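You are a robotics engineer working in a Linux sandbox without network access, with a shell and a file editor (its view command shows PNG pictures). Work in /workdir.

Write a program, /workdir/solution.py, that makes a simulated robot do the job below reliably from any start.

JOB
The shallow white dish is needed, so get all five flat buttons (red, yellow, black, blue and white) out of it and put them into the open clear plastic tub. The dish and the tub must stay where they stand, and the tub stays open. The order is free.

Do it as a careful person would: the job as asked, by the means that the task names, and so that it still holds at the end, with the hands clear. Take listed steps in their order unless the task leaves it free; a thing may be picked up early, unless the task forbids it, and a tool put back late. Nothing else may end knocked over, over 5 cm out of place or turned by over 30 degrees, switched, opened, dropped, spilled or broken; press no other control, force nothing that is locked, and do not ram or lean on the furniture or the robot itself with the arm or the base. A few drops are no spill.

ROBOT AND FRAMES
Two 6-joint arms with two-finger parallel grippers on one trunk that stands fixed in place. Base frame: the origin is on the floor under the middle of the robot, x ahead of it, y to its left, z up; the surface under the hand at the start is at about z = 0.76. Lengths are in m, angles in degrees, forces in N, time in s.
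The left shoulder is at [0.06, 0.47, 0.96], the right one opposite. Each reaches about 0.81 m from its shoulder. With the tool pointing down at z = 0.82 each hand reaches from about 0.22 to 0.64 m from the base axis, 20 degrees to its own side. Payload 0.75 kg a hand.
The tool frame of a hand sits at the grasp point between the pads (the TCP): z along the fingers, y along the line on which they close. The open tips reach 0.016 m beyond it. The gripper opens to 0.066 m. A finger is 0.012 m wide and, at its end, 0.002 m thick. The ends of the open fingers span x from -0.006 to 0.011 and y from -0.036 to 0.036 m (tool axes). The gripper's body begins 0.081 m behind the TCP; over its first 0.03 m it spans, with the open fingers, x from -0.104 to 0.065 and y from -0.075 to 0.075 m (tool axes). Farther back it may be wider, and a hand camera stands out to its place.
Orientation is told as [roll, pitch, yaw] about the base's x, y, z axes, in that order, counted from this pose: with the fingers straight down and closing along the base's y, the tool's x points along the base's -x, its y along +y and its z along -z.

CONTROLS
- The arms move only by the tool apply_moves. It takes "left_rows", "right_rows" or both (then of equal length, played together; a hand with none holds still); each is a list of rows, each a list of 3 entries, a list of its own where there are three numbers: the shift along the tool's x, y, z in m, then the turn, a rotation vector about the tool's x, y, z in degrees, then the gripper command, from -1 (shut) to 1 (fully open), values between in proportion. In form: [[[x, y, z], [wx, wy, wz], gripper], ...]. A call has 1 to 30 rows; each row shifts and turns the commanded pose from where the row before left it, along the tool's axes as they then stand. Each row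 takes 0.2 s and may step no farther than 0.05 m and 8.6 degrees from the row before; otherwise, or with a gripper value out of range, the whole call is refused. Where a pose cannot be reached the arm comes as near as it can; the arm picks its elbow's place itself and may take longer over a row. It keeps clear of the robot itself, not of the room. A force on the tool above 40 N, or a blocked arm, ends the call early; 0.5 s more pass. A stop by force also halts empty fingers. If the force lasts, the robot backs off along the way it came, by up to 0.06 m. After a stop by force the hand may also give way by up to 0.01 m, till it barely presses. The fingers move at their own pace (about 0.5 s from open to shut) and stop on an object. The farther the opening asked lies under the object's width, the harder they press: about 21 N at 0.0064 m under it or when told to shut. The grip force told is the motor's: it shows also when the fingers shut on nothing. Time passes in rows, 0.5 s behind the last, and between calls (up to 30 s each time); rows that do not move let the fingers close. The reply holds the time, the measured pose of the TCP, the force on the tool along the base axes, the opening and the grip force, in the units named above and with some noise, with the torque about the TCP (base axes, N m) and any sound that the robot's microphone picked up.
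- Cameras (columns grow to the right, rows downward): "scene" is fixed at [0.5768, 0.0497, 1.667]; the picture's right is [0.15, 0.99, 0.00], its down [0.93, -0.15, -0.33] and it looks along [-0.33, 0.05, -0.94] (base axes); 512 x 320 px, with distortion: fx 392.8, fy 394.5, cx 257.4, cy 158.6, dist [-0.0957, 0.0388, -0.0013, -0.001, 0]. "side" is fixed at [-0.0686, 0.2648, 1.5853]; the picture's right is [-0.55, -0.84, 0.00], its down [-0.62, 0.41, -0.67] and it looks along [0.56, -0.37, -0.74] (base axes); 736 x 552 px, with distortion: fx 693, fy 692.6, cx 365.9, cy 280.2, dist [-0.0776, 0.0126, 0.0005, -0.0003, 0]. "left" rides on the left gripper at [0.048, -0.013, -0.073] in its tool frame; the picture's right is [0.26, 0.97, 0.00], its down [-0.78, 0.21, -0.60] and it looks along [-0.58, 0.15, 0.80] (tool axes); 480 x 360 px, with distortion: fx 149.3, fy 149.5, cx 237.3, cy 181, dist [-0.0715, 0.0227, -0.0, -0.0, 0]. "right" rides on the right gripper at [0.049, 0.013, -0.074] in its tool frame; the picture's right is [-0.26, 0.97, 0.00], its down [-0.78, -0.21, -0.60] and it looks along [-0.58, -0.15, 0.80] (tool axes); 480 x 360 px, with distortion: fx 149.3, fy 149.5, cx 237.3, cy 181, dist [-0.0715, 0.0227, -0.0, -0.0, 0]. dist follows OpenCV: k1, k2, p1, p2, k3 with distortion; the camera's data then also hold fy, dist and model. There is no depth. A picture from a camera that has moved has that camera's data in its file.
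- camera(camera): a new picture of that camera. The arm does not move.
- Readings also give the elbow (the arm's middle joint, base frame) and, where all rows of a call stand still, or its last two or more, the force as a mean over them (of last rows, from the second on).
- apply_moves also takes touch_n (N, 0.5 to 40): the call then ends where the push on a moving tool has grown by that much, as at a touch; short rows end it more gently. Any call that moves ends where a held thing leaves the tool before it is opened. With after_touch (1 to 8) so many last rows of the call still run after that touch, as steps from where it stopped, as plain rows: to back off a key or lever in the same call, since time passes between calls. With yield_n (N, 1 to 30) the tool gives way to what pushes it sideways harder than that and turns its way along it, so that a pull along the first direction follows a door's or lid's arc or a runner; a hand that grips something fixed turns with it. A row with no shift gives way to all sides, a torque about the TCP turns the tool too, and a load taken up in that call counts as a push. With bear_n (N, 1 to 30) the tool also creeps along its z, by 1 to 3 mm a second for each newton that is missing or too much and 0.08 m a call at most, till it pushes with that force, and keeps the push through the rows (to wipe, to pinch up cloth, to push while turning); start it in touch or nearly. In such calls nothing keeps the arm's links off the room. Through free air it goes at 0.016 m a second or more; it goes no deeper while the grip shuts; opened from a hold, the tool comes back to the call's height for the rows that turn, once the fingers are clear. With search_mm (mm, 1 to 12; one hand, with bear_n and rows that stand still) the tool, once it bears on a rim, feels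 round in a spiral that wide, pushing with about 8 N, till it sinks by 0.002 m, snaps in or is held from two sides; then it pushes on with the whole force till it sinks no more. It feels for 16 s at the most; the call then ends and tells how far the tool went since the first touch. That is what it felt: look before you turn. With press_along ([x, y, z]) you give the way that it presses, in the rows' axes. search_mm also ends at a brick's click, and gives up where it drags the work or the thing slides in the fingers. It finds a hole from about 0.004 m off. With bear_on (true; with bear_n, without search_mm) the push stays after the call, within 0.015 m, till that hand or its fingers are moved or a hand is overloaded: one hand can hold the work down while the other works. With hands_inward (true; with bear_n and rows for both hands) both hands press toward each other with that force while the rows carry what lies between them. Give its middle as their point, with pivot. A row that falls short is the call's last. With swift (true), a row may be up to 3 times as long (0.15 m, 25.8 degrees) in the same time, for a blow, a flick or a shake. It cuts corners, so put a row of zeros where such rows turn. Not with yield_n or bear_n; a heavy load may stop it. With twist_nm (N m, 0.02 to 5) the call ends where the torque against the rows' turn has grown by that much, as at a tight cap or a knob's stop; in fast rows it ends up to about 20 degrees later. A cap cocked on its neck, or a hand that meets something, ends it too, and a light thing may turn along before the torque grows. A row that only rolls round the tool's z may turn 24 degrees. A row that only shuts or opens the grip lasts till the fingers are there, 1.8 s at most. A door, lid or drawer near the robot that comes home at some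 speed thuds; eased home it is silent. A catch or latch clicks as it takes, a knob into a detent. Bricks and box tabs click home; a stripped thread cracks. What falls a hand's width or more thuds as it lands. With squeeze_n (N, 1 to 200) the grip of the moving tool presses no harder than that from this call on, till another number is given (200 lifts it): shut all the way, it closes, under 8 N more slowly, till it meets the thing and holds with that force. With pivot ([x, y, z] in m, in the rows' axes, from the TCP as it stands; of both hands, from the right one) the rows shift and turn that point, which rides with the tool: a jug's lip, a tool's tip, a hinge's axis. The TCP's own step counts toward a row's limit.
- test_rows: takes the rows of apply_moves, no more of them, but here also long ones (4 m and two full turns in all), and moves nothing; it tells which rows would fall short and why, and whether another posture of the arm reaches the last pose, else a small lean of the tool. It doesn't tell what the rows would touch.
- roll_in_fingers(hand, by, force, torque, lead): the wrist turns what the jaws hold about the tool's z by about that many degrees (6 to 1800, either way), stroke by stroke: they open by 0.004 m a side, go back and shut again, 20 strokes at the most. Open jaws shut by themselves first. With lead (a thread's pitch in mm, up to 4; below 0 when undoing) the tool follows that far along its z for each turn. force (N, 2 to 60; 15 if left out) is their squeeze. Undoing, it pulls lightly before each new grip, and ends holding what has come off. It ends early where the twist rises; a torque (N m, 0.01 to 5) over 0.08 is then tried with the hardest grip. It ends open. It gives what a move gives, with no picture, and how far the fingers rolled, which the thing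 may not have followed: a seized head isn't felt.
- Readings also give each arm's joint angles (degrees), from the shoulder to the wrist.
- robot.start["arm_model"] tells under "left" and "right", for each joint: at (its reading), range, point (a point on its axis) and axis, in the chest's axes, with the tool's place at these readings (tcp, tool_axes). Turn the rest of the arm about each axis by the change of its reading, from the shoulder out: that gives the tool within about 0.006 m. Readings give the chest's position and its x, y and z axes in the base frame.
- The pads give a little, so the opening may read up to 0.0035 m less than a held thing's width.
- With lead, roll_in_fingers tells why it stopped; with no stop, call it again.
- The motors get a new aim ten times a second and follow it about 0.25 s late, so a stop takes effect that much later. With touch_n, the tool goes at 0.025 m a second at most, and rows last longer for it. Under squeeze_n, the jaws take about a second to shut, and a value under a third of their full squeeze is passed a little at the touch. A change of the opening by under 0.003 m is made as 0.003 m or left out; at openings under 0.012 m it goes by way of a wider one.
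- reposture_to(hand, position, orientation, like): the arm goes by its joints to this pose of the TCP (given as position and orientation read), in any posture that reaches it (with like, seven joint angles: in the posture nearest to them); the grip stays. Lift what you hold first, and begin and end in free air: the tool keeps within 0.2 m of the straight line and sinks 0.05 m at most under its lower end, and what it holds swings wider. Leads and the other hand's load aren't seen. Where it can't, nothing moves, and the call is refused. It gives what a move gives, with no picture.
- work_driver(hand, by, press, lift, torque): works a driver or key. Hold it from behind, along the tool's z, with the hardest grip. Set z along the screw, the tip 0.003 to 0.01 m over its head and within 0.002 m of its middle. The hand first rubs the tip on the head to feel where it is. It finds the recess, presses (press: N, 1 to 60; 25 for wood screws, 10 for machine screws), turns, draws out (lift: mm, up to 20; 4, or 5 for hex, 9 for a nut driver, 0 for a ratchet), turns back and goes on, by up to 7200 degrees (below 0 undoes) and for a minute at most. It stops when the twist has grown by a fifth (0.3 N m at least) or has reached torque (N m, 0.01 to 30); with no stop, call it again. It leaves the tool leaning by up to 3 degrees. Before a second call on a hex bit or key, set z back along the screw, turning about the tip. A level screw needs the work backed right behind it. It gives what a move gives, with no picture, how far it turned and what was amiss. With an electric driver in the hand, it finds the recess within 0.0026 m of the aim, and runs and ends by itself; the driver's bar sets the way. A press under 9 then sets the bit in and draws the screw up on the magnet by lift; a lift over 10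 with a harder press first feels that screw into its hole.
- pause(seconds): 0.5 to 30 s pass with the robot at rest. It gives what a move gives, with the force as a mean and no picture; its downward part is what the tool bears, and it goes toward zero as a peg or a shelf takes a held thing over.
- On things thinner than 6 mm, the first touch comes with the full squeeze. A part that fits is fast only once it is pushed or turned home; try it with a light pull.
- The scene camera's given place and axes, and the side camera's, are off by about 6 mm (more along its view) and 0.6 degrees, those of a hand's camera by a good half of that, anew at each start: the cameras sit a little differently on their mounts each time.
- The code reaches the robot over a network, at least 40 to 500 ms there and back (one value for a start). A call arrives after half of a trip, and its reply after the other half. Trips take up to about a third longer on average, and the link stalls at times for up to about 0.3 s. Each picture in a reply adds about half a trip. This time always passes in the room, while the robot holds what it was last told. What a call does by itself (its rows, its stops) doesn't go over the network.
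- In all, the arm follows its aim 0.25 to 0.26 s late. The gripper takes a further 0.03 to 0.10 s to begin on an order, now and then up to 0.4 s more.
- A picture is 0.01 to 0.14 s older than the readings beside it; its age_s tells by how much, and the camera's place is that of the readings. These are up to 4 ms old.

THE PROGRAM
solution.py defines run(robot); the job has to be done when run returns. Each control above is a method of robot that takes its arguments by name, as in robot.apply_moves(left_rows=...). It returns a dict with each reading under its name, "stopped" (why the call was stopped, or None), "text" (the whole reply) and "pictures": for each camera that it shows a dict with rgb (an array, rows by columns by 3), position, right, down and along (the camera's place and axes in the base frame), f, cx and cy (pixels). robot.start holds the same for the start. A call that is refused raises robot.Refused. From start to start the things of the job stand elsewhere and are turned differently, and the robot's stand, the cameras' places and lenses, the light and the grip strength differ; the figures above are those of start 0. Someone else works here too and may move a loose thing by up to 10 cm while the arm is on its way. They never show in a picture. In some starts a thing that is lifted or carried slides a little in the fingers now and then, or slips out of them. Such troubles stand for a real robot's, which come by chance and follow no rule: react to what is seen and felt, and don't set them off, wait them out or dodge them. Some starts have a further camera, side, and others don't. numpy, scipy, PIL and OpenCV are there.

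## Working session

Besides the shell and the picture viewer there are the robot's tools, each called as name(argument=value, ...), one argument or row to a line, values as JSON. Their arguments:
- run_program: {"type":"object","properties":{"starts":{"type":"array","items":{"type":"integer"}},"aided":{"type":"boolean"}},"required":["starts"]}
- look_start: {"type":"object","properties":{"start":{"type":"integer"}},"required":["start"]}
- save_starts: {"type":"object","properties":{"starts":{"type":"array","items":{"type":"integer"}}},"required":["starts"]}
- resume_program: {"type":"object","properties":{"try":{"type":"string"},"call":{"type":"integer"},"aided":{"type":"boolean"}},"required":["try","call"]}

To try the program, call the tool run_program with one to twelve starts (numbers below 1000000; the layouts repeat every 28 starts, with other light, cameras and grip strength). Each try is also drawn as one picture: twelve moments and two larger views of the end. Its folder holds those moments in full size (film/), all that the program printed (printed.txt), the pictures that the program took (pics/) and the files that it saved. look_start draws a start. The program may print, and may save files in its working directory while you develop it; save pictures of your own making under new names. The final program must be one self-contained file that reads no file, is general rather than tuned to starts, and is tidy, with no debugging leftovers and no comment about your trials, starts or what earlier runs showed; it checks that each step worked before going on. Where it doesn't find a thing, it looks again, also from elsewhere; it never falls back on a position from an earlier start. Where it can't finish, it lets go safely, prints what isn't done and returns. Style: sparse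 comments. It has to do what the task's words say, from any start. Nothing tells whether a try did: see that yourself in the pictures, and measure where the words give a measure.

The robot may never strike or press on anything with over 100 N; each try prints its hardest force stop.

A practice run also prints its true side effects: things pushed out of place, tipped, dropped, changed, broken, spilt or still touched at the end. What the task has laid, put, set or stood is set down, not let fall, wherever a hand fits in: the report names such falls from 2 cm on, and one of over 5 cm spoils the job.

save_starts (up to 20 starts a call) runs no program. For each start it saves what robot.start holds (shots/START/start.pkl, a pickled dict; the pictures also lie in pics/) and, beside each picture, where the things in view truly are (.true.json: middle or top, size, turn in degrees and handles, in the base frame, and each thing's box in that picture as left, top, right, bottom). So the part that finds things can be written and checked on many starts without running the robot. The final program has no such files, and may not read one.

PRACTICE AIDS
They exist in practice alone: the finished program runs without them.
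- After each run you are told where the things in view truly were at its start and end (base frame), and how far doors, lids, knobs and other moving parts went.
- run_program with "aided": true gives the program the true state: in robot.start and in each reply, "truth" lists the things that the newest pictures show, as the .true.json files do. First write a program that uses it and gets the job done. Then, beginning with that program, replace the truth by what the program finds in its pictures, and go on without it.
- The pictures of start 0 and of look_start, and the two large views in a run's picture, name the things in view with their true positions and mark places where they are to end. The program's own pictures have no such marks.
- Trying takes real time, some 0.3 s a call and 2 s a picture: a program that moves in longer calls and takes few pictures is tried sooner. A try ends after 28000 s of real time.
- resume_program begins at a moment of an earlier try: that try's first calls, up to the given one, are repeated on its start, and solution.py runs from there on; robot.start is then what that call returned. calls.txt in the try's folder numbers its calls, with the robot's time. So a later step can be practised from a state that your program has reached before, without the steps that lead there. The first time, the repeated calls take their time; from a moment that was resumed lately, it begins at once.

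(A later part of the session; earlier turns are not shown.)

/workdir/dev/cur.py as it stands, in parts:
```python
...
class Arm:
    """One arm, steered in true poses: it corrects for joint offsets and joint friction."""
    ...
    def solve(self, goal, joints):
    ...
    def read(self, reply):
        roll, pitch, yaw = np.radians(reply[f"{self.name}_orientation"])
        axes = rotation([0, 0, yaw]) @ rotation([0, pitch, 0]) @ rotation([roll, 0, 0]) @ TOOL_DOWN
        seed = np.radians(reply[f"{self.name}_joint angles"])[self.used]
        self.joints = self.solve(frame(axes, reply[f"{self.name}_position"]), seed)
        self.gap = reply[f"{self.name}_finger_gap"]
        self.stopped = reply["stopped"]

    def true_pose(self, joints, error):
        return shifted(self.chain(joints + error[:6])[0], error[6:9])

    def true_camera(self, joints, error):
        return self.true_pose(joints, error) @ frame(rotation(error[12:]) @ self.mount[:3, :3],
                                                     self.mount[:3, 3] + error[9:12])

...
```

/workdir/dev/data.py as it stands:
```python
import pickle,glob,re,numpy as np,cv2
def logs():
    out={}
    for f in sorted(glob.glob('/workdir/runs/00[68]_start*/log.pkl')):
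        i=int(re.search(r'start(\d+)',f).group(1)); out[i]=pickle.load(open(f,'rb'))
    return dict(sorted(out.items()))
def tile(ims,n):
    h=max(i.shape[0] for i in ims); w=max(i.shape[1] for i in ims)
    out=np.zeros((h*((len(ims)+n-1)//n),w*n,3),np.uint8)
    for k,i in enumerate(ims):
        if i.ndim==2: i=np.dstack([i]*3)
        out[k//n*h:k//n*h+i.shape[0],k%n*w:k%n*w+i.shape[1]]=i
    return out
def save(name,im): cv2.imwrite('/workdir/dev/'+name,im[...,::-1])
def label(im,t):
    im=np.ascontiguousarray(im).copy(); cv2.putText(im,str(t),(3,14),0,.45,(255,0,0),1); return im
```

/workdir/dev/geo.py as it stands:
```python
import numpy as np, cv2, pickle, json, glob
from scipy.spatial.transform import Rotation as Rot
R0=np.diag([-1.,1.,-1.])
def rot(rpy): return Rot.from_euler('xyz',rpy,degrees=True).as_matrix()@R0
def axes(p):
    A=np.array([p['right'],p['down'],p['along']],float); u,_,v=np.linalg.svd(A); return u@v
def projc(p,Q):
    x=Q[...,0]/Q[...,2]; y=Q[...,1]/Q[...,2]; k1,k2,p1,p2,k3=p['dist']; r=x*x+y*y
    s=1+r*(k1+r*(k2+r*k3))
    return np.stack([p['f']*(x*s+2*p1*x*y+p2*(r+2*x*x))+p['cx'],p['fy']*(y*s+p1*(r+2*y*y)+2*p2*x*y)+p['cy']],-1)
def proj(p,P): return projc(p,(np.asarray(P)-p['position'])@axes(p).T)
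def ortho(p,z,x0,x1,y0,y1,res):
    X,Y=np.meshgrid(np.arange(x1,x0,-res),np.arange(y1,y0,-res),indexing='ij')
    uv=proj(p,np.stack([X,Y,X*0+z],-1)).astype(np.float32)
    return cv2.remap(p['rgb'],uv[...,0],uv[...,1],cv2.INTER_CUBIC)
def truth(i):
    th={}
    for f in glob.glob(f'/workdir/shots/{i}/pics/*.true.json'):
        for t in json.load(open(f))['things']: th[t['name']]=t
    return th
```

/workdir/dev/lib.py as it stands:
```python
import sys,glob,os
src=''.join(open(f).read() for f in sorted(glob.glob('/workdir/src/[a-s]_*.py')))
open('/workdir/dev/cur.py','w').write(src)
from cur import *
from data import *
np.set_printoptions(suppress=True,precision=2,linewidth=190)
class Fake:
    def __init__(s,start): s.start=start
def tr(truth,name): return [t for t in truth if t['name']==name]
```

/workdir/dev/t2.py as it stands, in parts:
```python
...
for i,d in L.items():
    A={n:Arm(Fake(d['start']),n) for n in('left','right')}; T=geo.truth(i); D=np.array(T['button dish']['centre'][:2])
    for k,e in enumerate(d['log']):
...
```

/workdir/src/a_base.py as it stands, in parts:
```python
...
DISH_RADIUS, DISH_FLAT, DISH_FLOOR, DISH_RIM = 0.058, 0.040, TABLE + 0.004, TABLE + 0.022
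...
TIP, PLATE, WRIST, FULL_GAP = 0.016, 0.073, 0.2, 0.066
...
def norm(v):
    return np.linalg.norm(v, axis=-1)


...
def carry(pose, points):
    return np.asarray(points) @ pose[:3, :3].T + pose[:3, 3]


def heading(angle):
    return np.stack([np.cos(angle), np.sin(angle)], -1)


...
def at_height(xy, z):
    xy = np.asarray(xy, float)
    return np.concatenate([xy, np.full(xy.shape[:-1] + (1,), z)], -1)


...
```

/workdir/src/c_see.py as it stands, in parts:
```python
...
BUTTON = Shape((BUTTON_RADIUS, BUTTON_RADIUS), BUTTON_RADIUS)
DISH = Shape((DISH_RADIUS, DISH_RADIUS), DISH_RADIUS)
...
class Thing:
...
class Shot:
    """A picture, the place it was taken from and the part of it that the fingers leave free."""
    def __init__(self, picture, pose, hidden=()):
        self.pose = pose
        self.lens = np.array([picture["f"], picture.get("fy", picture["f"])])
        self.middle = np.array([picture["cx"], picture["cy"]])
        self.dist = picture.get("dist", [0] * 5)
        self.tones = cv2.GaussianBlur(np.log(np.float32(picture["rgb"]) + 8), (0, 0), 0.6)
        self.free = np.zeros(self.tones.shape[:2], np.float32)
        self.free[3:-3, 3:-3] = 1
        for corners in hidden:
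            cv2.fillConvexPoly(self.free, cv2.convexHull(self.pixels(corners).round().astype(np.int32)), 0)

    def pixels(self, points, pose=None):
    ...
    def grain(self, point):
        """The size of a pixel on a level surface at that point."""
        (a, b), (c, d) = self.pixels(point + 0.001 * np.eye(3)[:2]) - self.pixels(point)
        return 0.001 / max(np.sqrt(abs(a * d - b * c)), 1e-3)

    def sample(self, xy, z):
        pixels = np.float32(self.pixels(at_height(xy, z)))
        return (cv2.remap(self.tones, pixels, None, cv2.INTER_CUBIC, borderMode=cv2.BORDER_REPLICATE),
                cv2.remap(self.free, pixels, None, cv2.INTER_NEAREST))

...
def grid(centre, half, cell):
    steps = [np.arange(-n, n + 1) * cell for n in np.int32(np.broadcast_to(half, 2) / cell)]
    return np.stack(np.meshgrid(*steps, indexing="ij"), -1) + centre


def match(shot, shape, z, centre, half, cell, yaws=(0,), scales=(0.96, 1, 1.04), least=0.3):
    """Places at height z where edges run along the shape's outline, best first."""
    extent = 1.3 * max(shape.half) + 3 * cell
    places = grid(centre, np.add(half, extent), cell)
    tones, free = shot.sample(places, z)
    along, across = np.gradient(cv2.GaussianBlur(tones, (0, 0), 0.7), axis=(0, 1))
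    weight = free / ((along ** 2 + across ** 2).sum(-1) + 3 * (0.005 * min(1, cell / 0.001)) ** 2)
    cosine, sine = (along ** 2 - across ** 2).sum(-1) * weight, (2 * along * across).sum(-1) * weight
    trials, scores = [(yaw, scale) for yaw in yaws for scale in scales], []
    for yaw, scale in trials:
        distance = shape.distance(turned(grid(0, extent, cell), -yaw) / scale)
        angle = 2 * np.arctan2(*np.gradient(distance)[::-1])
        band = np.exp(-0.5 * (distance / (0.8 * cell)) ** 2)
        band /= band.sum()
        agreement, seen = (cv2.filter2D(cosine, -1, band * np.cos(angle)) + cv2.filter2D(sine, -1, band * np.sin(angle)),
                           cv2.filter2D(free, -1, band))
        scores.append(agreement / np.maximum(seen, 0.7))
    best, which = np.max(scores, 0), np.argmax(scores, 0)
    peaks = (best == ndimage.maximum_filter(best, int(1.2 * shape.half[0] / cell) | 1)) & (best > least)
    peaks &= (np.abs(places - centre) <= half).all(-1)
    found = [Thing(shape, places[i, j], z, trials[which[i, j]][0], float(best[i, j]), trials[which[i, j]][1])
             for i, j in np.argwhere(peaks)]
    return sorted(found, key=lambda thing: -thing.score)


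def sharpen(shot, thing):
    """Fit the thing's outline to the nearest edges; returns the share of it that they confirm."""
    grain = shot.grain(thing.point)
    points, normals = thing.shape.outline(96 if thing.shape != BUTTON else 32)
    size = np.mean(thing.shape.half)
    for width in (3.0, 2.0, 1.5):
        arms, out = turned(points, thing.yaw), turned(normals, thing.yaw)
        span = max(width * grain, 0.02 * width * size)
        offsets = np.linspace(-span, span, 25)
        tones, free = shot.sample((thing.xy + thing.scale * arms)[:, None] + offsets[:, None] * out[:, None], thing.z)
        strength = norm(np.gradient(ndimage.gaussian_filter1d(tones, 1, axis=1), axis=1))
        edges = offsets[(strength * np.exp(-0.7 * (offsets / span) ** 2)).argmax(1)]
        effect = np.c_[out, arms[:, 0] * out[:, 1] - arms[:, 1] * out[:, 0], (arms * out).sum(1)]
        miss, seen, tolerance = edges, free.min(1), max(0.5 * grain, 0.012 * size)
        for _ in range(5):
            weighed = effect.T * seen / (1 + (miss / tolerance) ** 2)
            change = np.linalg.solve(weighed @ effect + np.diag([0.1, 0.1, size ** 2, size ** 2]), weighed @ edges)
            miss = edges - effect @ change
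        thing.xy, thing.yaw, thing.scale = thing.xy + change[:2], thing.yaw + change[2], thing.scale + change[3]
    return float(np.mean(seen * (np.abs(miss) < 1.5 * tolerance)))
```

View /workdir/dev/v.png

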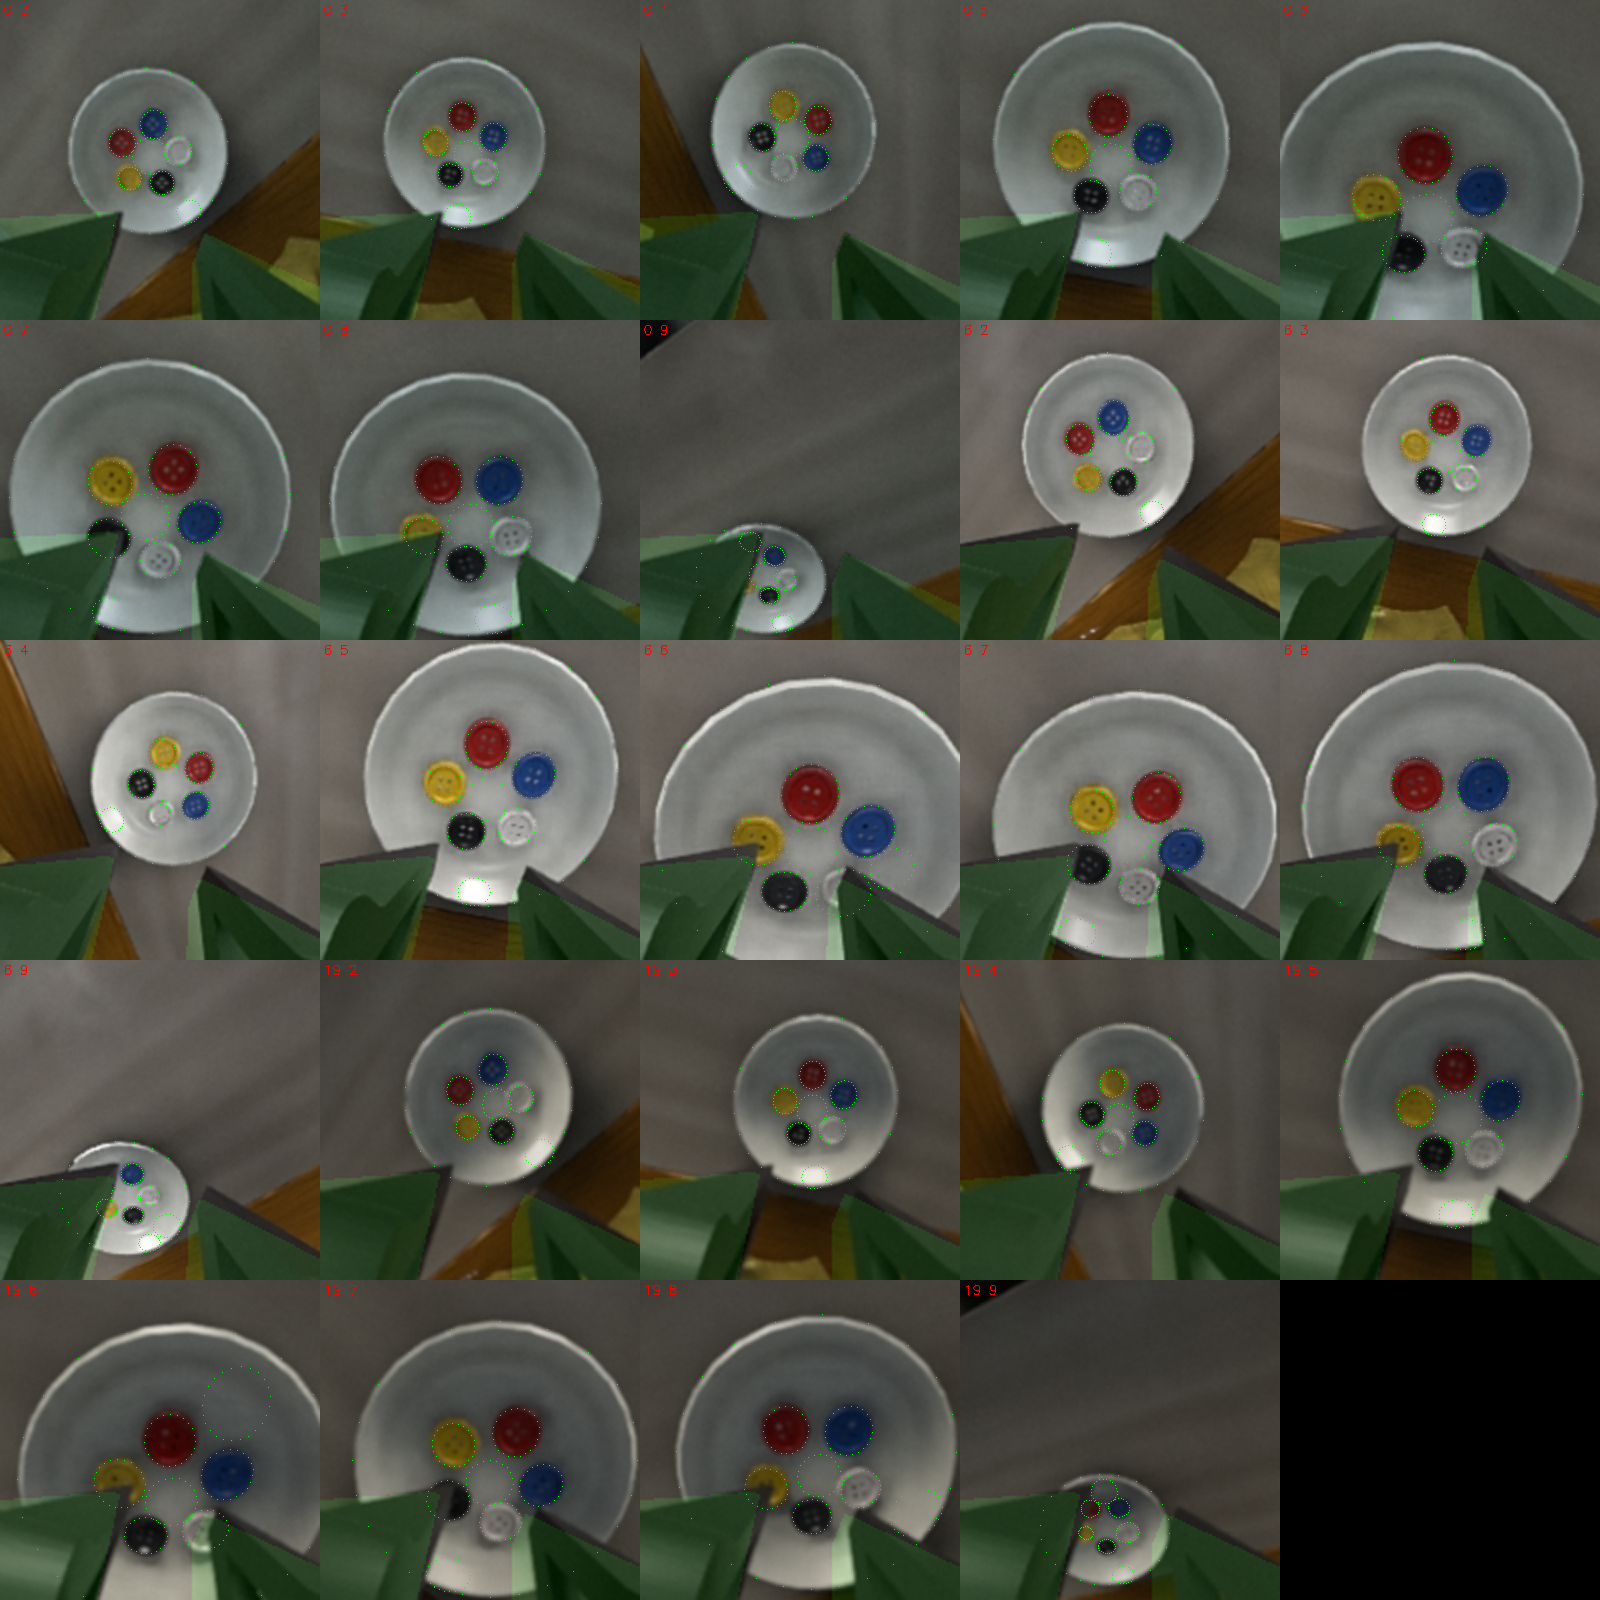

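```bash
cd /workdir; python - <<'E'
s=open('src/c_see.py').read()
s=s.replace('''self.tones = cv2.GaussianBlur(np.log(np.float32(picture["rgb"]) + 8), (0, 0), 0.6)''','''self.tones = cv2.GaussianBlur(np.float32(picture["rgb"]), (0, 0), 0.5) + 10''')
s=s.replace('''        return (cv2.remap(self.tones, pixels, None, cv2.INTER_CUBIC, borderMode=cv2.BORDER_REPLICATE),
                cv2.remap(self.free, pixels, None, cv2.INTER_NEAREST))''','''        tones = cv2.remap(self.tones, pixels, None, cv2.INTER_CUBIC, borderMode=cv2.BORDER_REPLICATE)
        return np.log(np.maximum(tones, 5)), cv2.remap(self.free, pixels, None, cv2.INTER_NEAREST)''')
s=s.replace("ndimage.gaussian_filter1d(tones, 1, axis=1)","ndimage.gaussian_filter1d(np.exp(tones), 1, axis=1)")
open('src/c_see.py','w').write(s)
E
cd dev; cat >> lib.py <<'E'
def hidden(a,joints,gap):
    pose=a.true_pose(joints,a.error); out=[]
    for s in(-1,1):
        out.append(carry(pose,[[x*w,s*(gap/2+y),z] for z,w,t in((TIP,.006,.002),(-.05,.024,.028)) for x in(-1,1) for y in(0,t)]))
    return out
E
cat > t3.py <<'E'
from lib import *
import geo
L=logs(); C=[]
ang=np.radians(-90+72*np.arange(5)); names=['yellow','black','white','blue','red']
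for i,d in L.items():
    A={n:Arm(Fake(d['start']),n) for n in('left','right')}; T=geo.truth(i); D=np.array(T['button dish']['centre'][:2])
    for k,e in enumerate(d['log']):
        if e['tag']!='dish': continue
        a=A[e['hand']]; s=Shot(e['pic'],a.true_camera(e['joints'],a.error),hidden(a,e['joints'],e['gap']))
        c=match(s,DISH,DISH_RIM,D,.08,.002,least=.15); q=sharpen(s,c[0])
        b=match(s,BUTTON,.767,c[0].xy,.06,.001,scales=(.92,1,1.08),least=.4)[:9]; qs=[sharpen(s,x) for x in b]
        ring=c[0].xy+.0232*heading(ang)
        off=np.median([x.xy-ring[norm(ring-x.xy).argmin()] for x in b[:3]],0); ring=ring+off
        for x,q in zip(b,qs):
            dd=norm(ring-x.xy); lab=names[dd.argmin()] if dd.min()<.003 else 'none'
            t,f=s.sample(grid(x.xy,.016,.0004),x.z)
            C.append(dict(i=i,k=k,lab=lab,t=t,f=f,score=x.score,q=q,scale=x.scale,grain=s.grain(x.point),r=norm(x.xy-c[0].xy)))
pickle.dump(C,open('cands.pkl','wb'))
rs=np.random.RandomState(0)
def show(c): 
    im=np.exp(c['t']); im=np.clip((im/np.median(im)-1)*300+140,0,255).astype(np.uint8)
    im=cv2.resize(im,(100,100)); cv2.putText(im,f"{c['score']:.2f} {c['grain']*1000:.1f}",(2,10),0,.35,(255,0,0)); return im
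W=[c for c in C if c['lab']=='white']; N=sorted([c for c in C if c['lab']=='none'],key=lambda c:-c['score'])
print(len(W),len(N))
W=sorted(W,key=lambda c:c['grain'])
save('v.png',tile([show(c) for c in W[::2][:64]]+[show(c) for c in N[::3][:64]],16))
E
python t3.py
```

```text
103 494
```

View /workdir/dev/v.png

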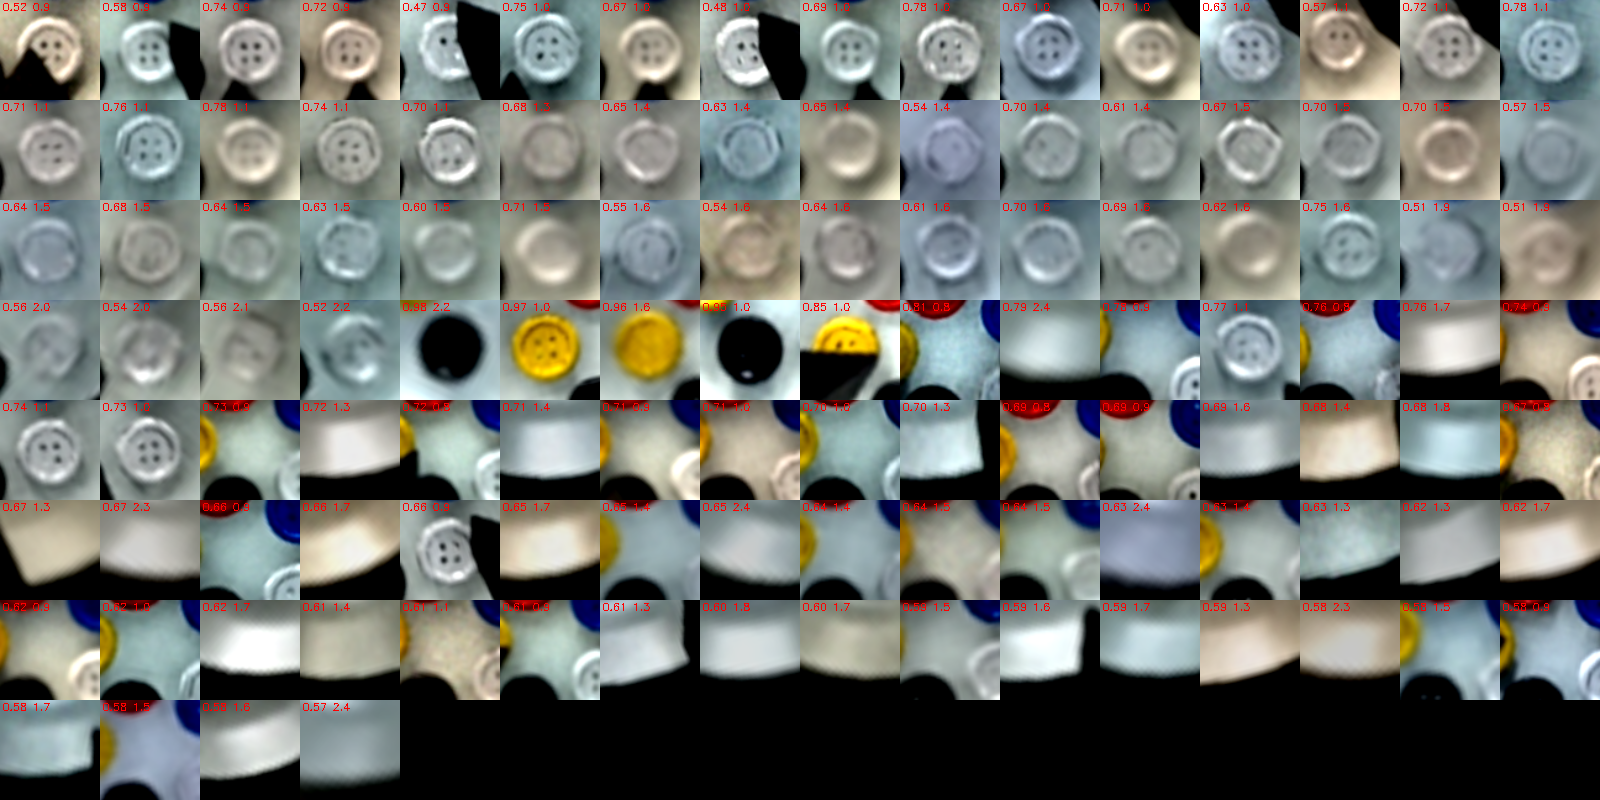

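```bash
cd /workdir; cat >> src/c_see.py <<'E'


def centre_button(shot, button):
    """Move the button's middle to where the edges round it point; returns how round they are."""
    places = grid(button.xy, 0.017, 0.0005)
    tones, free = shot.sample(places, button.z)
    slopes = np.stack(np.gradient(cv2.GaussianBlur(np.exp(tones - tones.mean()), (0, 0), 1), axis=(0, 1)), -1)
    spread = np.einsum("ijca,ijcb->ijab", slopes, slopes)
    energy = np.trace(spread, axis1=2, axis2=3)
    edges = np.eye(2) - spread / energy[..., None, None].clip(1e-12)
    for _ in range(6):
        arms = places - button.xy
        radius = norm(arms).clip(1e-6)
        radial = 1 - np.einsum("ija,ijab,ijb->ij", arms, edges, arms) / radius ** 2
        weight = free * energy / (energy + 0.01 ** 2) ** 0.5 * np.exp(-((radius - 0.0092) / 0.003) ** 4)
        pull = (weight * radial ** 8)[..., None, None] * edges
        button.xy = np.linalg.solve(pull.sum((0, 1)) + 1e-9 * np.eye(2), np.einsum("ijab,ijb->a", pull, places))
    return float((weight * radial ** 8).sum() / max(weight.sum(), 1e-9))
E
cd dev; cat > t4.py <<'E'
from lib import *
import geo,copy
L=logs(); C=[]
ang=np.radians(-90+72*np.arange(5)); names=['yellow','black','white','blue','red']
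for i,d in L.items():
    A={n:Arm(Fake(d['start']),n) for n in('left','right')}; T=geo.truth(i); D=np.array(T['button dish']['centre'][:2])
    for k,e in enumerate(d['log']):
        if e['tag']!='dish': continue
        a=A[e['hand']]; s=Shot(e['pic'],a.true_camera(e['joints'],a.error),hidden(a,e['joints'],e['gap']))
        c=match(s,DISH,DISH_RIM,D,.08,.002,least=.15); q=sharpen(s,c[0])
        b=match(s,BUTTON,.767,c[0].xy,.06,.001,scales=(.92,1,1.08),least=.4)[:9]; b2=copy.deepcopy(b); qs=[sharpen(s,x) for x in b2]; rs=[centre_button(s,x) for x in b]
        ring=c[0].xy+.0232*heading(ang)
        off=np.median([x.xy-ring[norm(ring-x.xy).argmin()] for x in b[:3]],0); ring=ring+off
        for x,x2,q,r in zip(b,b2,qs,rs):
            dd=norm(ring-x.xy); lab=names[dd.argmin()] if dd.min()<.005 else 'none'
            t,f=s.sample(x.xy+np.arange(0,.0151,.0005)[:,None,None]*heading(np.arange(32)*np.pi/16),x.z)
            C.append(dict(i=i,k=k,hand=e['hand'],joints=e['joints'],lab=lab,t=t,f=f,score=x.score,q=q,round=r,scale=x2.scale,grain=s.grain(x.point),r=norm(x.xy-c[0].xy),uv=s.pixels(x.point),uv2=s.pixels(x2.point),xy=x.xy,d=norm(x.xy-x2.xy),dish=s.pixels(c[0].point)))
pickle.dump(C,open('cands.pkl','wb'))
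E
python t4.py; cat > t5.py <<'E'
from lib import *
C=pickle.load(open('cands.pkl','rb'))
P=lambda v:np.percentile(v,[0,2,10,50,90,98,100])
for lab in ['yellow','black','white','blue','red','none']:
    W=[c for c in C if c['lab']==lab and c['f'][:23].mean()>.85 and c['grain']<.0018]
    print(lab,len(W),'score',P([c['score'] for c in W]),'round',P([c['round'] for c in W]),'\n   d',P([c['d']*1000 for c in W]),'scale',P([c['scale'] for c in W]))
    if lab in('white','none'):
        g=lambda c,a,b:c['t'][a:b].mean((0,2))
        print('   rim-in',P([np.median(g(c,16,19)-g(c,4,13))*100 for c in W]),'rim-out',P([np.median(g(c,16,19)-g(c,22,26))*100 for c in W]))
        print('   ridge',P([np.median(np.minimum(g(c,16,19)-g(c,4,13),g(c,16,19)-g(c,22,26)))*100 for c in W]))
    rel=np.array([np.median(c['t'][4:19].reshape(-1,3),0)-np.median(c['t'][25:].reshape(-1,3),0) for c in W])
    print('   r-g',P(rel[:,0]-rel[:,1]),'g-b',P(rel[:,1]-rel[:,2]),'\n   lum',P(rel.mean(1)))
E
python t5.py
```

```text
yellow 101 score [0.68 0.69 0.73 0.96 0.97 0.98 0.98] round [0.49 0.55 0.61 0.74 0.82 0.86 0.89] 
   d [0.18 0.2  0.3  0.77 1.52 1.76 1.81] scale [0.86 0.87 0.91 0.99 1.03 1.07 1.07]
   r-g [0.15 0.15 0.16 0.18 0.19 0.21 0.21] g-b [0.71 0.84 0.91 1.01 1.32 1.45 1.48] 
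   lum [-0.47 -0.42 -0.39 -0.31 -0.23 -0.17 -0.05]
black 98 score [0.79 0.83 0.9  0.98 0.99 0.99 0.99] round [0.68 0.71 0.77 0.9  0.93 0.94 0.95] 
   d [0.02 0.03 0.11 0.27 0.46 0.7  0.83] scale [0.92 0.95 0.98 1.02 1.07 1.09 1.12]
   r-g [-0.04 -0.04 -0.03 -0.01  0.01  0.01  0.02] g-b [-0.09 -0.09 -0.08 -0.05 -0.02 -0.01  0.01] 
   lum [-1.55 -1.5  -1.43 -1.26 -1.09 -0.81 -0.72]
white 101 score [0.45 0.49 0.54 0.67 0.75 0.78 0.8 ] round [0.37 0.43 0.52 0.63 0.69 0.73 0.74] 
   d [0.05 0.17 0.34 0.82 2.26 3.56 7.27] scale [0.85 0.85 0.86 0.94 1.   1.11 1.18]
   rim-in [-9.95 -9.7  -6.1   1.25  8.49 13.06 17.12] rim-out [-6.75 -3.49  0.89 10.59 19.77 23.91 25.34]
   ridge [-17.83 -12.38  -7.21   0.36   7.57  11.76  16.68]
   r-g [0.01 0.01 0.01 0.02 0.03 0.03 0.03] g-b [-0.03 -0.03 -0.02 -0.01 -0.01 -0.   -0.  ] 
   lum [-0.07 -0.01  0.02  0.09  0.15  0.17  0.21]
blue 111 score [0.72 0.9  0.94 0.97 0.98 0.99 0.99] round [0.66 0.73 0.76 0.83 0.89 0.91 0.93] 
   d [0.05 0.11 0.15 0.33 0.88 1.21 1.44] scale [0.95 0.96 0.98 1.03 1.06 1.08 1.09]
   r-g [-0.67 -0.65 -0.6  -0.43 -0.32 -0.28 -0.26] g-b [-0.65 -0.62 -0.6  -0.55 -0.48 -0.45 -0.42] 
   lum [-0.83 -0.79 -0.76 -0.68 -0.55 -0.52 -0.43]
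red 110 score [0.94 0.95 0.96 0.98 0.99 0.99 0.99] round [0.75 0.76 0.8  0.86 0.9  0.93 0.94] 
   d [0.03 0.05 0.11 0.22 0.69 0.89 1.03] scale [0.94 0.94 0.98 1.03 1.06 1.08 1.08]
   r-g [0.74 0.78 0.83 1.07 1.31 1.36 1.39] g-b [-0.02 -0.01 -0.    0.02  0.05  0.07  0.09] 
   lum [-1.09 -1.03 -0.97 -0.81 -0.63 -0.55 -0.53]
none 370 score [0.4  0.41 0.42 0.53 0.7  0.76 0.82] round [0.14 0.2  0.28 0.4  0.51 0.56 0.6 ] 
   d [0.05 0.41 0.84 2.5  4.83 6.17 8.3 ] scale [0.81 0.87 0.92 1.   1.17 1.29 1.37]
   rim-in [-23.75 -10.42  -7.34  -3.89   1.54   4.61  29.08] rim-out [-7.02 -3.72 -1.4   5.18 10.9  17.85 27.57]
   ridge [-23.75 -10.51  -7.56  -4.16  -1.94  -0.92  -0.03]
   r-g [-0.08 -0.06 -0.04 -0.    0.01  0.03  0.07] g-b [-0.14 -0.06 -0.03 -0.    0.01  0.03  0.06] 
   lum [-0.77 -0.09 -0.02  0.14  0.28  0.41  0.79]
```

```bash
cd /workdir; python - <<'E'
s=open('src/c_see.py').read()
s=s[:s.index('\n\ndef centre_button')]
s+='''

def roundness(shot, z, centre, half, cell):
    """For each place, the share of the fine contrast round it that forms rings of a button's size."""
    places = grid(centre, np.add(half, 0.016), cell)
    tones, free = shot.sample(places, z)
    blur = lambda image, sigma: cv2.GaussianBlur(image, (0, 0), sigma / cell)
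    free = free[..., None] * np.ones(3, np.float32)
    detail = free * np.tanh((blur(tones, 0.0005) - blur(tones * free, 0.002) / (blur(free, 0.002) + 1e-6)) / 0.04)
    radius = norm(grid(0, 0.014, cell))
    explained = total = 0
    for ring in np.arange(0.006, 0.0125, 0.001):
        band = np.clip(1 - np.abs(radius - ring) / 0.001, 0, 1)
        seen = np.maximum(cv2.filter2D(free, -1, band), 0.75 * band.sum())
        explained += (cv2.filter2D(detail, -1, band) ** 2 / seen).sum(-1)
        total += (cv2.filter2D(detail ** 2, -1, band) + 0.2 ** 2 * band.sum()).sum(-1)
    return places, explained / total


def round_things(shot, z, centre, half, least=0.2):
    places, score = roundness(shot, z, centre, half, 0.001)
    peaks = (score == ndimage.maximum_filter(score, 15)) & (score > least) & (np.abs(places - centre) <= half).all(-1)
    found = []
    for i, j in np.argwhere(peaks):
        lines = np.log([score[i - 1:i + 2, j], score[i, j - 1:j + 2]])
        shift = 0.5 * (lines[:, 2] - lines[:, 0]) / (lines @ [-1, 2, -1] + 1e-9)
        found.append(Thing(BUTTON, places[i, j] + 0.001 * shift, z, score=float(score[i, j])))
    return sorted(found, key=lambda thing: -thing.score)
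'''
open('src/c_see.py','w').write(s)
s=open('dev/t4.py').read()
s=s.replace("b=match(s,BUTTON,.767,c[0].xy,.06,.001,scales=(.92,1,1.08),least=.4)[:9]","b=round_things(s,.767,c[0].xy,.06,.1)[:9]").replace("rs=[centre_button(s,x) for x in b]","rs=[max([m.score for m in match(s,BUTTON,.767,x.xy,.003,.001,least=0)]+[0]) for x in b]")
open('dev/t4.py','w').write(s)
E
cd dev; time python t4.py; python t5.py
```

```text
yellow 94 score [0.26 0.29 0.37 0.44 0.52 0.61 0.61] round [0.69 0.73 0.91 0.96 0.98 0.98 0.99] 
   d [0.02 0.08 0.14 0.36 0.99 2.18 2.86] scale [0.91 0.93 0.95 0.99 1.03 1.07 1.07]
   r-g [0.14 0.14 0.15 0.17 0.2  0.21 0.21] g-b [0.75 0.83 0.89 1.   1.33 1.44 1.48] 
   lum [-0.45 -0.41 -0.39 -0.31 -0.23 -0.18 -0.16]
black 97 score [0.38 0.43 0.54 0.74 0.84 0.86 0.86] round [0.78 0.85 0.92 0.98 0.99 0.99 0.99] 
   d [0.03 0.04 0.08 0.21 0.41 1.06 1.67] scale [0.93 0.95 0.97 1.02 1.07 1.09 1.11]
   r-g [-0.05 -0.04 -0.03 -0.01  0.01  0.02  0.02] g-b [-0.09 -0.09 -0.08 -0.05 -0.02 -0.01  0.02] 
   lum [-1.6  -1.49 -1.42 -1.26 -1.09 -0.8  -0.71]
white 95 score [0.31 0.33 0.37 0.45 0.52 0.55 0.56] round [0.   0.   0.   0.65 0.75 0.79 0.8 ] 
   d [0.04 0.08 0.15 0.36 1.29 2.46 3.21] scale [0.85 0.86 0.91 0.98 1.01 1.03 1.05]
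   rim-in [-10.34  -9.26   0.76   8.48  17.07  18.78  19.89] rim-out [-8.3  -7.82  8.17 18.   26.62 28.88 32.14]
   ridge [-13.62 -12.49   0.56   6.79  14.95  16.93  18.04]
   r-g [0.01 0.01 0.01 0.02 0.03 0.03 0.04] g-b [-0.03 -0.02 -0.02 -0.01 -0.01 -0.   -0.  ] 
   lum [-0.07 -0.    0.03  0.1   0.16  0.22  0.3 ]
blue 111 score [0.39 0.42 0.47 0.66 0.8  0.81 0.84] round [0.73 0.9  0.94 0.97 0.98 0.99 0.99] 
   d [0.01 0.03 0.1  0.23 0.56 0.77 0.91] scale [0.95 0.96 0.98 1.03 1.06 1.08 1.09]
   r-g [-0.69 -0.66 -0.6  -0.43 -0.32 -0.28 -0.25] g-b [-0.64 -0.62 -0.6  -0.55 -0.48 -0.45 -0.44] 
   lum [-0.83 -0.79 -0.76 -0.68 -0.56 -0.52 -0.43]
red 110 score [0.46 0.5  0.54 0.64 0.76 0.8  0.84] round [0.94 0.95 0.96 0.98 0.99 0.99 0.99] 
   d [0.02 0.07 0.12 0.29 0.63 0.83 0.88] scale [0.94 0.95 0.97 1.03 1.06 1.08 1.09]
   r-g [0.73 0.76 0.83 1.07 1.31 1.36 1.38] g-b [-0.03 -0.01 -0.01  0.02  0.05  0.07  0.09] 
   lum [-1.08 -1.04 -0.97 -0.81 -0.63 -0.56 -0.52]
none 445 score [0.22 0.25 0.28 0.35 0.47 0.54 0.57] round [0.   0.   0.   0.   0.66 0.75 0.84] 
   d [0.05 0.13 0.35 1.06 2.49 2.97 4.77] scale [0.88 0.96 1.02 1.12 1.25 1.31 1.35]
   rim-in [-11.87  -8.26  -6.44  -2.23   1.66   3.17  41.97] rim-out [-58.39  -1.23   0.85   4.65  10.33  18.92  23.56]
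   ridge [-58.39  -8.98  -6.85  -2.89  -0.61   0.08   1.01]
   r-g [-0.11 -0.06 -0.04 -0.    0.01  0.02  0.07] g-b [-0.1  -0.07 -0.03 -0.    0.01  0.02  0.22] 
   lum [-1.23  0.01  0.05  0.13  0.28  0.37  0.79]
real	0m18.246s
user	0m18.277s
sys	0m0.164s
```

```bash
cd /workdir; python - <<'E'
s=open('src/c_see.py').read()
s=s[:s.index('\n\ndef roundness')]
s+='''

def pale_rims(shot, z, centre, half, least=0.2):
    """Places ringed by a bright ridge, as a white button's raised rim shows on a white ground."""
    cell = 0.0007
    places = grid(centre, np.add(half, 0.013), cell)
    tones, free = shot.sample(places, z)
    grey = tones.mean(-1)

    def beside(image, offset):
        return cv2.warpAffine(image, np.c_[np.eye(2), -offset[::-1] / cell], image.shape[::-1])

    ridge = seen = 0
    for way in heading(np.arange(24) * np.pi / 12):
        inner, rim, outer = (beside(grey, way * radius) for radius in (0.0057, 0.0087, 0.0117))
        visible = beside(free, way * 0.0087)
        ridge += visible * np.tanh((rim - np.maximum(inner, outer)) / 0.08)
        seen += visible
    score = cv2.GaussianBlur(ridge / np.maximum(seen, 18), (0, 0), 0.7)
    return [Thing(BUTTON, ndimage.center_of_mass(np.maximum(score[i - 3:i + 4, j - 3:j + 4] - 0.6 * score[i, j], 0))
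                  * np.array(cell) + places[i - 3, j - 3], z, score=float(score[i, j]))
            for i, j in peaks(score, 0.012 / cell, least) if (np.abs(places[i, j] - centre) <= half).all()]
'''
s=s.replace('''def match(''','''def peaks(score, apart, least):
    found = np.argwhere((score == ndimage.maximum_filter(score, int(apart) | 1)) & (score > least))
    return sorted(found, key=lambda index: -score[tuple(index)])


def match(''')
a=s.index("    peaks = (best =="); b=s.index("\n\ndef sharpen")
s=s[:a]+'''    return [Thing(shape, places[i, j], z, trials[which[i, j]][0], float(best[i, j]), trials[which[i, j]][1])
            for i, j in peaks(best, 1.2 * shape.half[0] / cell, least) if (np.abs(places[i, j] - centre) <= half).all()]
'''+s[b:]
open('src/c_see.py','w').write(s)
E
cd dev; cat > t6.py <<'E'
from lib import *
import geo,copy
L=logs(); W=[];N=[];M=[]
ang=np.radians(-90+72*np.arange(5)); names=['yellow','black','white','blue','red']
for i,d in L.items():
    A={n:Arm(Fake(d['start']),n) for n in('left','right')}; T=geo.truth(i); D=np.array(T['button dish']['centre'][:2])
    for k,e in enumerate(d['log']):
        if e['tag']!='dish': continue
        a=A[e['hand']]; s=Shot(e['pic'],a.true_camera(e['joints'],a.error),hidden(a,e['joints'],e['gap']))
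        c=match(s,DISH,DISH_RIM,D,.08,.002,least=.15); q=sharpen(s,c[0])
        b=match(s,BUTTON,.767,c[0].xy,.06,.001,scales=(.92,1,1.08),least=.85); [sharpen(s,x) for x in b]
        if len(b)<3: continue
        ring=.0232*heading(ang); idx=[norm(ring+c[0].xy-x.xy).argmin() for x in b]
        z=lambda v:v[...,0]+1j*v[...,1]
        co=np.linalg.lstsq(np.c_[z(ring[idx]),np.ones(len(b))],z(np.array([x.xy for x in b])),rcond=None)[0]; w=co[0]*z(ring[2])+co[1]; w=np.array([w.real,w.imag])
        vis=s.sample(w+.0087*heading(np.arange(24)*.26)[None],.767)[1].mean()
        r=pale_rims(s,.768,c[0].xy,.06,least=-.1)
        hit=[x for x in r if norm(x.xy-w)<.004]
        if vis>.7: W.append((hit[0].score if hit else -1,*((hit[0].xy-w)*1000 if hit else (0,0)),s.grain(at_height(w,.767))*1000,i,k))
        N+= [(x.score,norm(x.xy-c[0].xy)*1000,i,k) for x in r if norm(x.xy-w)>.004 and min(norm(ring+co[1].real*np.eye(2)[0]+co[1].imag*np.eye(2)[1]-x.xy))>.006][:1]
        M+= [x.score for x in r if norm(x.xy-w)>.004 and min(norm(x.xy-y.xy) for y in b)<.004]
W=np.array(W);N=np.array(N); P=lambda v:np.percentile(v,[0,2,10,50,90,98,100],axis=0)
print(len(W)); print(P(W[:,:4])); print(W[np.argsort(W[:,0])[:8]]); print(N[np.argsort(-N[:,0])[:8]]); print(len(M),M[:5])
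E
time python t6.py
```

```text
104
[[-1.   -1.97 -2.4   0.86]
 [-1.   -1.78 -1.41  0.92]
 [ 0.1  -1.62 -0.98  0.95]
 [ 0.46 -1.1  -0.42  1.4 ]
 [ 0.67 -0.39  0.39  1.58]
 [ 0.74  0.    0.81  2.16]
 [ 0.82  0.16  0.88  2.25]]
[[-1.    0.    0.    0.89 18.   15.  ]
 [-1.    0.    0.    2.14 18.   17.  ]
 [-1.    0.    0.    1.54 13.    3.  ]
 [-1.    0.    0.    1.47 21.    3.  ]
 [-1.    0.    0.    1.54  9.    3.  ]
 [ 0.07 -1.36 -0.94  2.2   5.    9.  ]
 [ 0.07  0.15 -1.42  1.42  9.    2.  ]
 [ 0.07 -1.1  -0.55  1.31  5.    8.  ]]
[[ 0.38 59.62 18.    4.  ]
 [ 0.23 29.12  3.   17.  ]
 [ 0.2  57.26  0.    7.  ]
 [ 0.2  34.78  2.    7.  ]
 [ 0.19 30.22  3.   15.  ]
 [ 0.18 43.23  8.   16.  ]
 [ 0.18 58.21  5.    4.  ]
 [ 0.17 52.24  2.    5.  ]]
6 [0.0026314801070839167, 0.2226984202861786, 0.04327685385942459, 0.20387262105941772, 0.042003341019153595]
scipy/ndimage/_measurements.py:1550: RuntimeWarning: invalid value encountered in scalar divide
  results = [sum_labels(input * grids[dir].astype(float), labels, index) / normalizer

real	0m11.147s
user	0m11.141s
sys	0m0.204s
```

```bash
cd /workdir; python - <<'E'
s=open('src/c_see.py').read()
s=s[:s.index('\n\ndef pale_rims')]
s+='''

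def pale_rims(shot, z, centre, half, least=0.2):
    """Places ringed all round by a bright ridge, as a white button's rim shows on a white ground."""
    cell = 0.0007
    places = grid(centre, np.add(half, 0.015), cell)
    tones, free = shot.sample(places, z)
    grey, free = tones.mean(-1), cv2.erode(free, np.ones((3, 3)))

    def beside(image, offset):
        return cv2.warpAffine(image, np.c_[np.eye(2), -offset[::-1] / cell], image.shape[::-1])

    ridges = []
    for way in heading(np.arange(24) * np.pi / 12):
        inner, rim, outer = (beside(grey, way * radius) for radius in (0.0057, 0.0087, 0.0114))
        ridge = np.minimum(2 * rim - inner - outer, 2 * (rim - outer))
        ridges.append(np.where(beside(free, way * 0.0114) > 0.5, np.tanh(ridge / 0.2), 0))
    ridges = np.sort(ndimage.uniform_filter1d(ridges, 3, axis=0, mode="wrap"), 0)
    score = cv2.GaussianBlur(ridges[:12].mean(0), (0, 0), 0.7)
    found = []
    for i, j in peaks(score, 0.012 / cell, least):
        if (np.abs(places[i, j] - centre) <= half).all():
            near = np.s_[i - 3:i + 4, j - 3:j + 4]
            weight = np.maximum(score[near] - 0.6 * score[i, j], 0).ravel()
            found.append(Thing(BUTTON, np.average(places[near].reshape(-1, 2), 0, weight), z, score=float(score[i, j])))
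    return found
'''
open('src/c_see.py','w').write(s)
E
cd dev; sed -i 's/least=-.1/least=.01/' t6.py; time python t6.py
```

```text
104
[[-1.   -2.13 -1.26  0.86]
 [-1.   -1.91 -1.09  0.92]
 [ 0.14 -1.69 -0.92  0.95]
 [ 0.37 -1.06 -0.32  1.4 ]
 [ 0.59 -0.1   0.32  1.58]
 [ 0.67  0.    0.5   2.16]
 [ 0.72  0.3   0.73  2.25]]
[[-1.    0.    0.    2.    3.    9.  ]
 [-1.    0.    0.    2.2   5.    9.  ]
 [-1.    0.    0.    1.57  6.    4.  ]
 [-1.    0.    0.    2.14 18.   17.  ]
 [ 0.05 -1.48 -0.31  0.93  8.    6.  ]
 [ 0.05 -0.74 -0.38  1.47 21.    3.  ]
 [ 0.06 -1.8  -0.72  1.31  5.    8.  ]
 [ 0.06 -1.2   0.35  1.5  21.    4.  ]]
[[ 0.27 55.02  3.    4.  ]
 [ 0.23 55.57  0.    5.  ]
 [ 0.23 55.23  5.    8.  ]
 [ 0.22 55.06  7.    4.  ]
 [ 0.22 57.4   5.    7.  ]
 [ 0.21 58.62  2.    5.  ]
 [ 0.21 54.55  0.    3.  ]
 [ 0.2   2.9   6.    6.  ]]
0 []
real	0m10.093s
user	0m9.991s
sys	0m0.300s
```

```bash
cd /workdir/dev; cat >> t6.py <<'E'
ims=[]
for w in W[np.argsort(W[:,0])[:16]]:
    i,k=int(w[4]),int(w[5]); d=L[i]; e=d['log'][k]; a=Arm(Fake(d['start']),e['hand']); s=Shot(e['pic'],a.true_camera(e['joints'],a.error),hidden(a,e['joints'],e['gap']))
    c=match(s,DISH,DISH_RIM,np.array(geo.truth(i)['button dish']['centre'][:2]),.08,.002,least=.15)
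    t,f=s.sample(grid(c[0].xy,.045,.0003),.767); im=np.exp(t); im=np.clip((im/np.median(im)-1)*300+140,0,255).astype(np.uint8); im[f==0,1]+=40
    ims.append(label(im,f'{i} {k} {w[0]:.2f}'))
save('v.png',tile(ims,4))
E
python t6.py >/dev/null
```

```text
(no output)
```

View /workdir/dev/v.png

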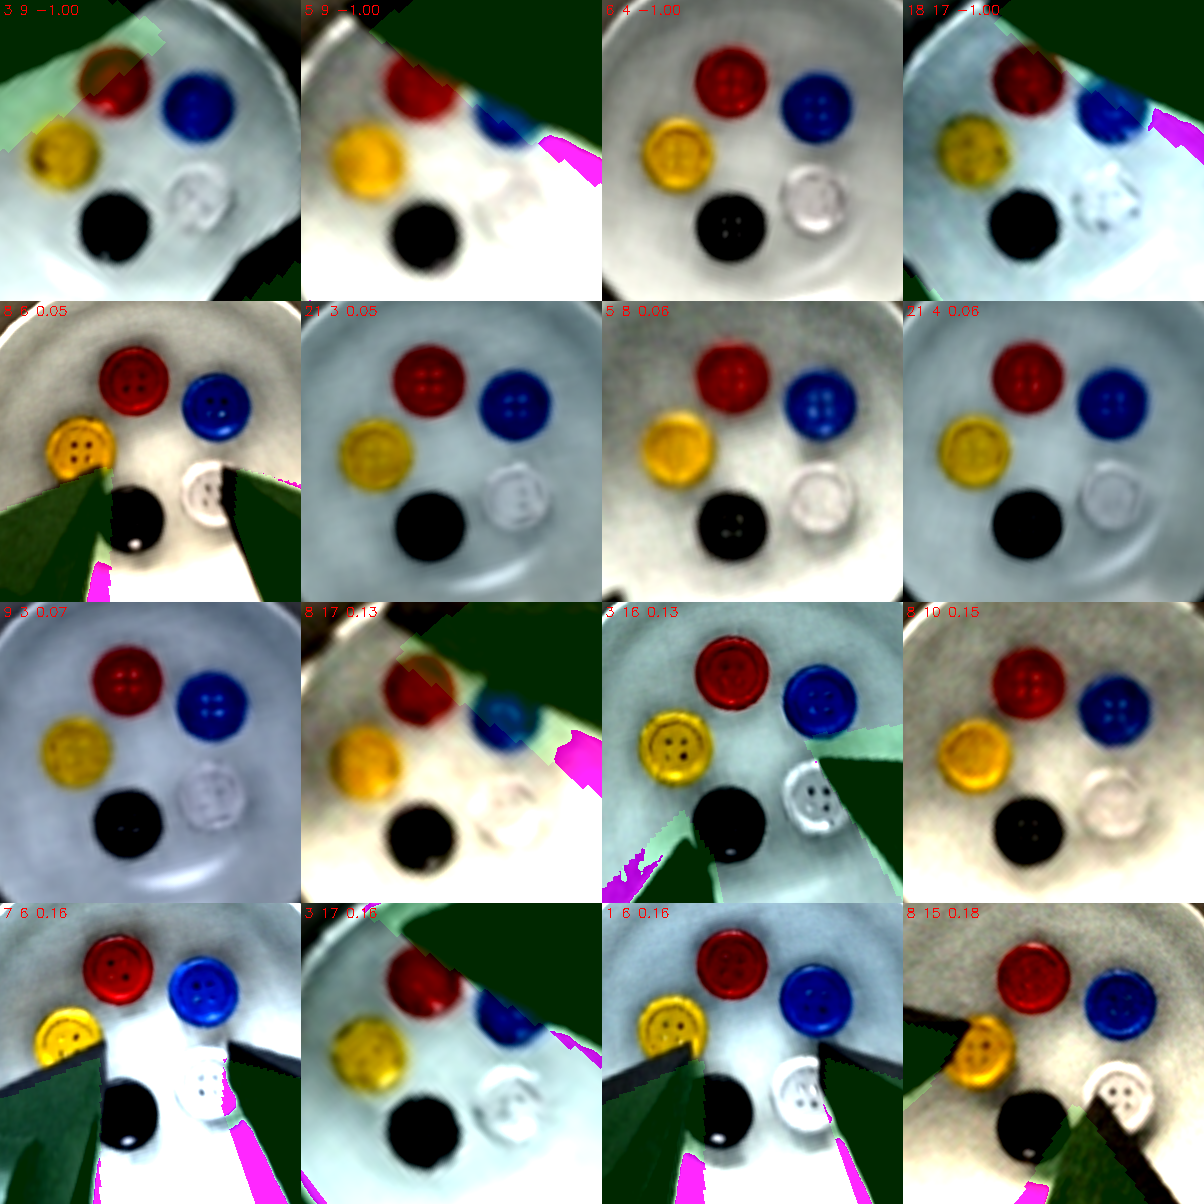

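```bash
cd /workdir/dev; python - <<'E'
s=open('t6.py').read()
s=s[:s.index("W=np.array(W)")].replace("if vis>.7","if vis>.97").replace("r=pale_rims(s,.768,c[0].xy,.06,least=.01)","r=[x for x in pale_rims(s,.768,c[0].xy,.06,least=.01) if norm(x.xy-c[0].xy)<.045]")
s+='''W=np.array(W);N=np.array(N)
print(np.sort(W[W[:,3]<1.25,0])); print(np.sort(W[W[:,3]>=1.25,0])); print(N[np.argsort(-N[:,0])[:12]].T)
'''
open('t6.py','w').write(s)
E
python t6.py
```

```text
[0.18 0.22 0.23 0.26 0.28 0.28 0.32 0.33 0.34 0.35 0.37 0.38 0.39 0.4  0.42 0.45 0.48 0.49 0.51 0.52 0.53 0.53 0.54 0.54 0.55 0.56 0.56 0.58 0.59 0.6  0.6  0.62 0.64 0.64 0.67 0.72]
[-1.   -1.   -1.   -1.    0.05  0.06  0.06  0.07  0.13  0.15  0.16  0.18  0.19  0.21  0.22  0.22  0.22  0.23  0.24  0.25  0.26  0.26  0.32  0.34  0.34  0.35  0.35  0.35  0.35  0.36  0.36
  0.36  0.37  0.38  0.38  0.39  0.39  0.4   0.4   0.42  0.42  0.42  0.43  0.44  0.44  0.44  0.45  0.45  0.45  0.47  0.48  0.48  0.54  0.56  0.56  0.58  0.6   0.65  0.71]
[[ 0.2   0.2   0.18  0.18  0.17  0.17  0.16  0.16  0.16  0.15  0.15  0.15]
 [ 2.9  31.01  3.11  3.16  3.48  3.25  6.87 43.95  3.02  4.42  3.73  4.88]
 [ 6.    8.   18.   19.    8.    0.    5.    8.   19.   10.    6.    8.  ]
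 [ 6.   12.   14.    6.   15.    7.    8.   17.    5.    8.    7.    6.  ]]
```

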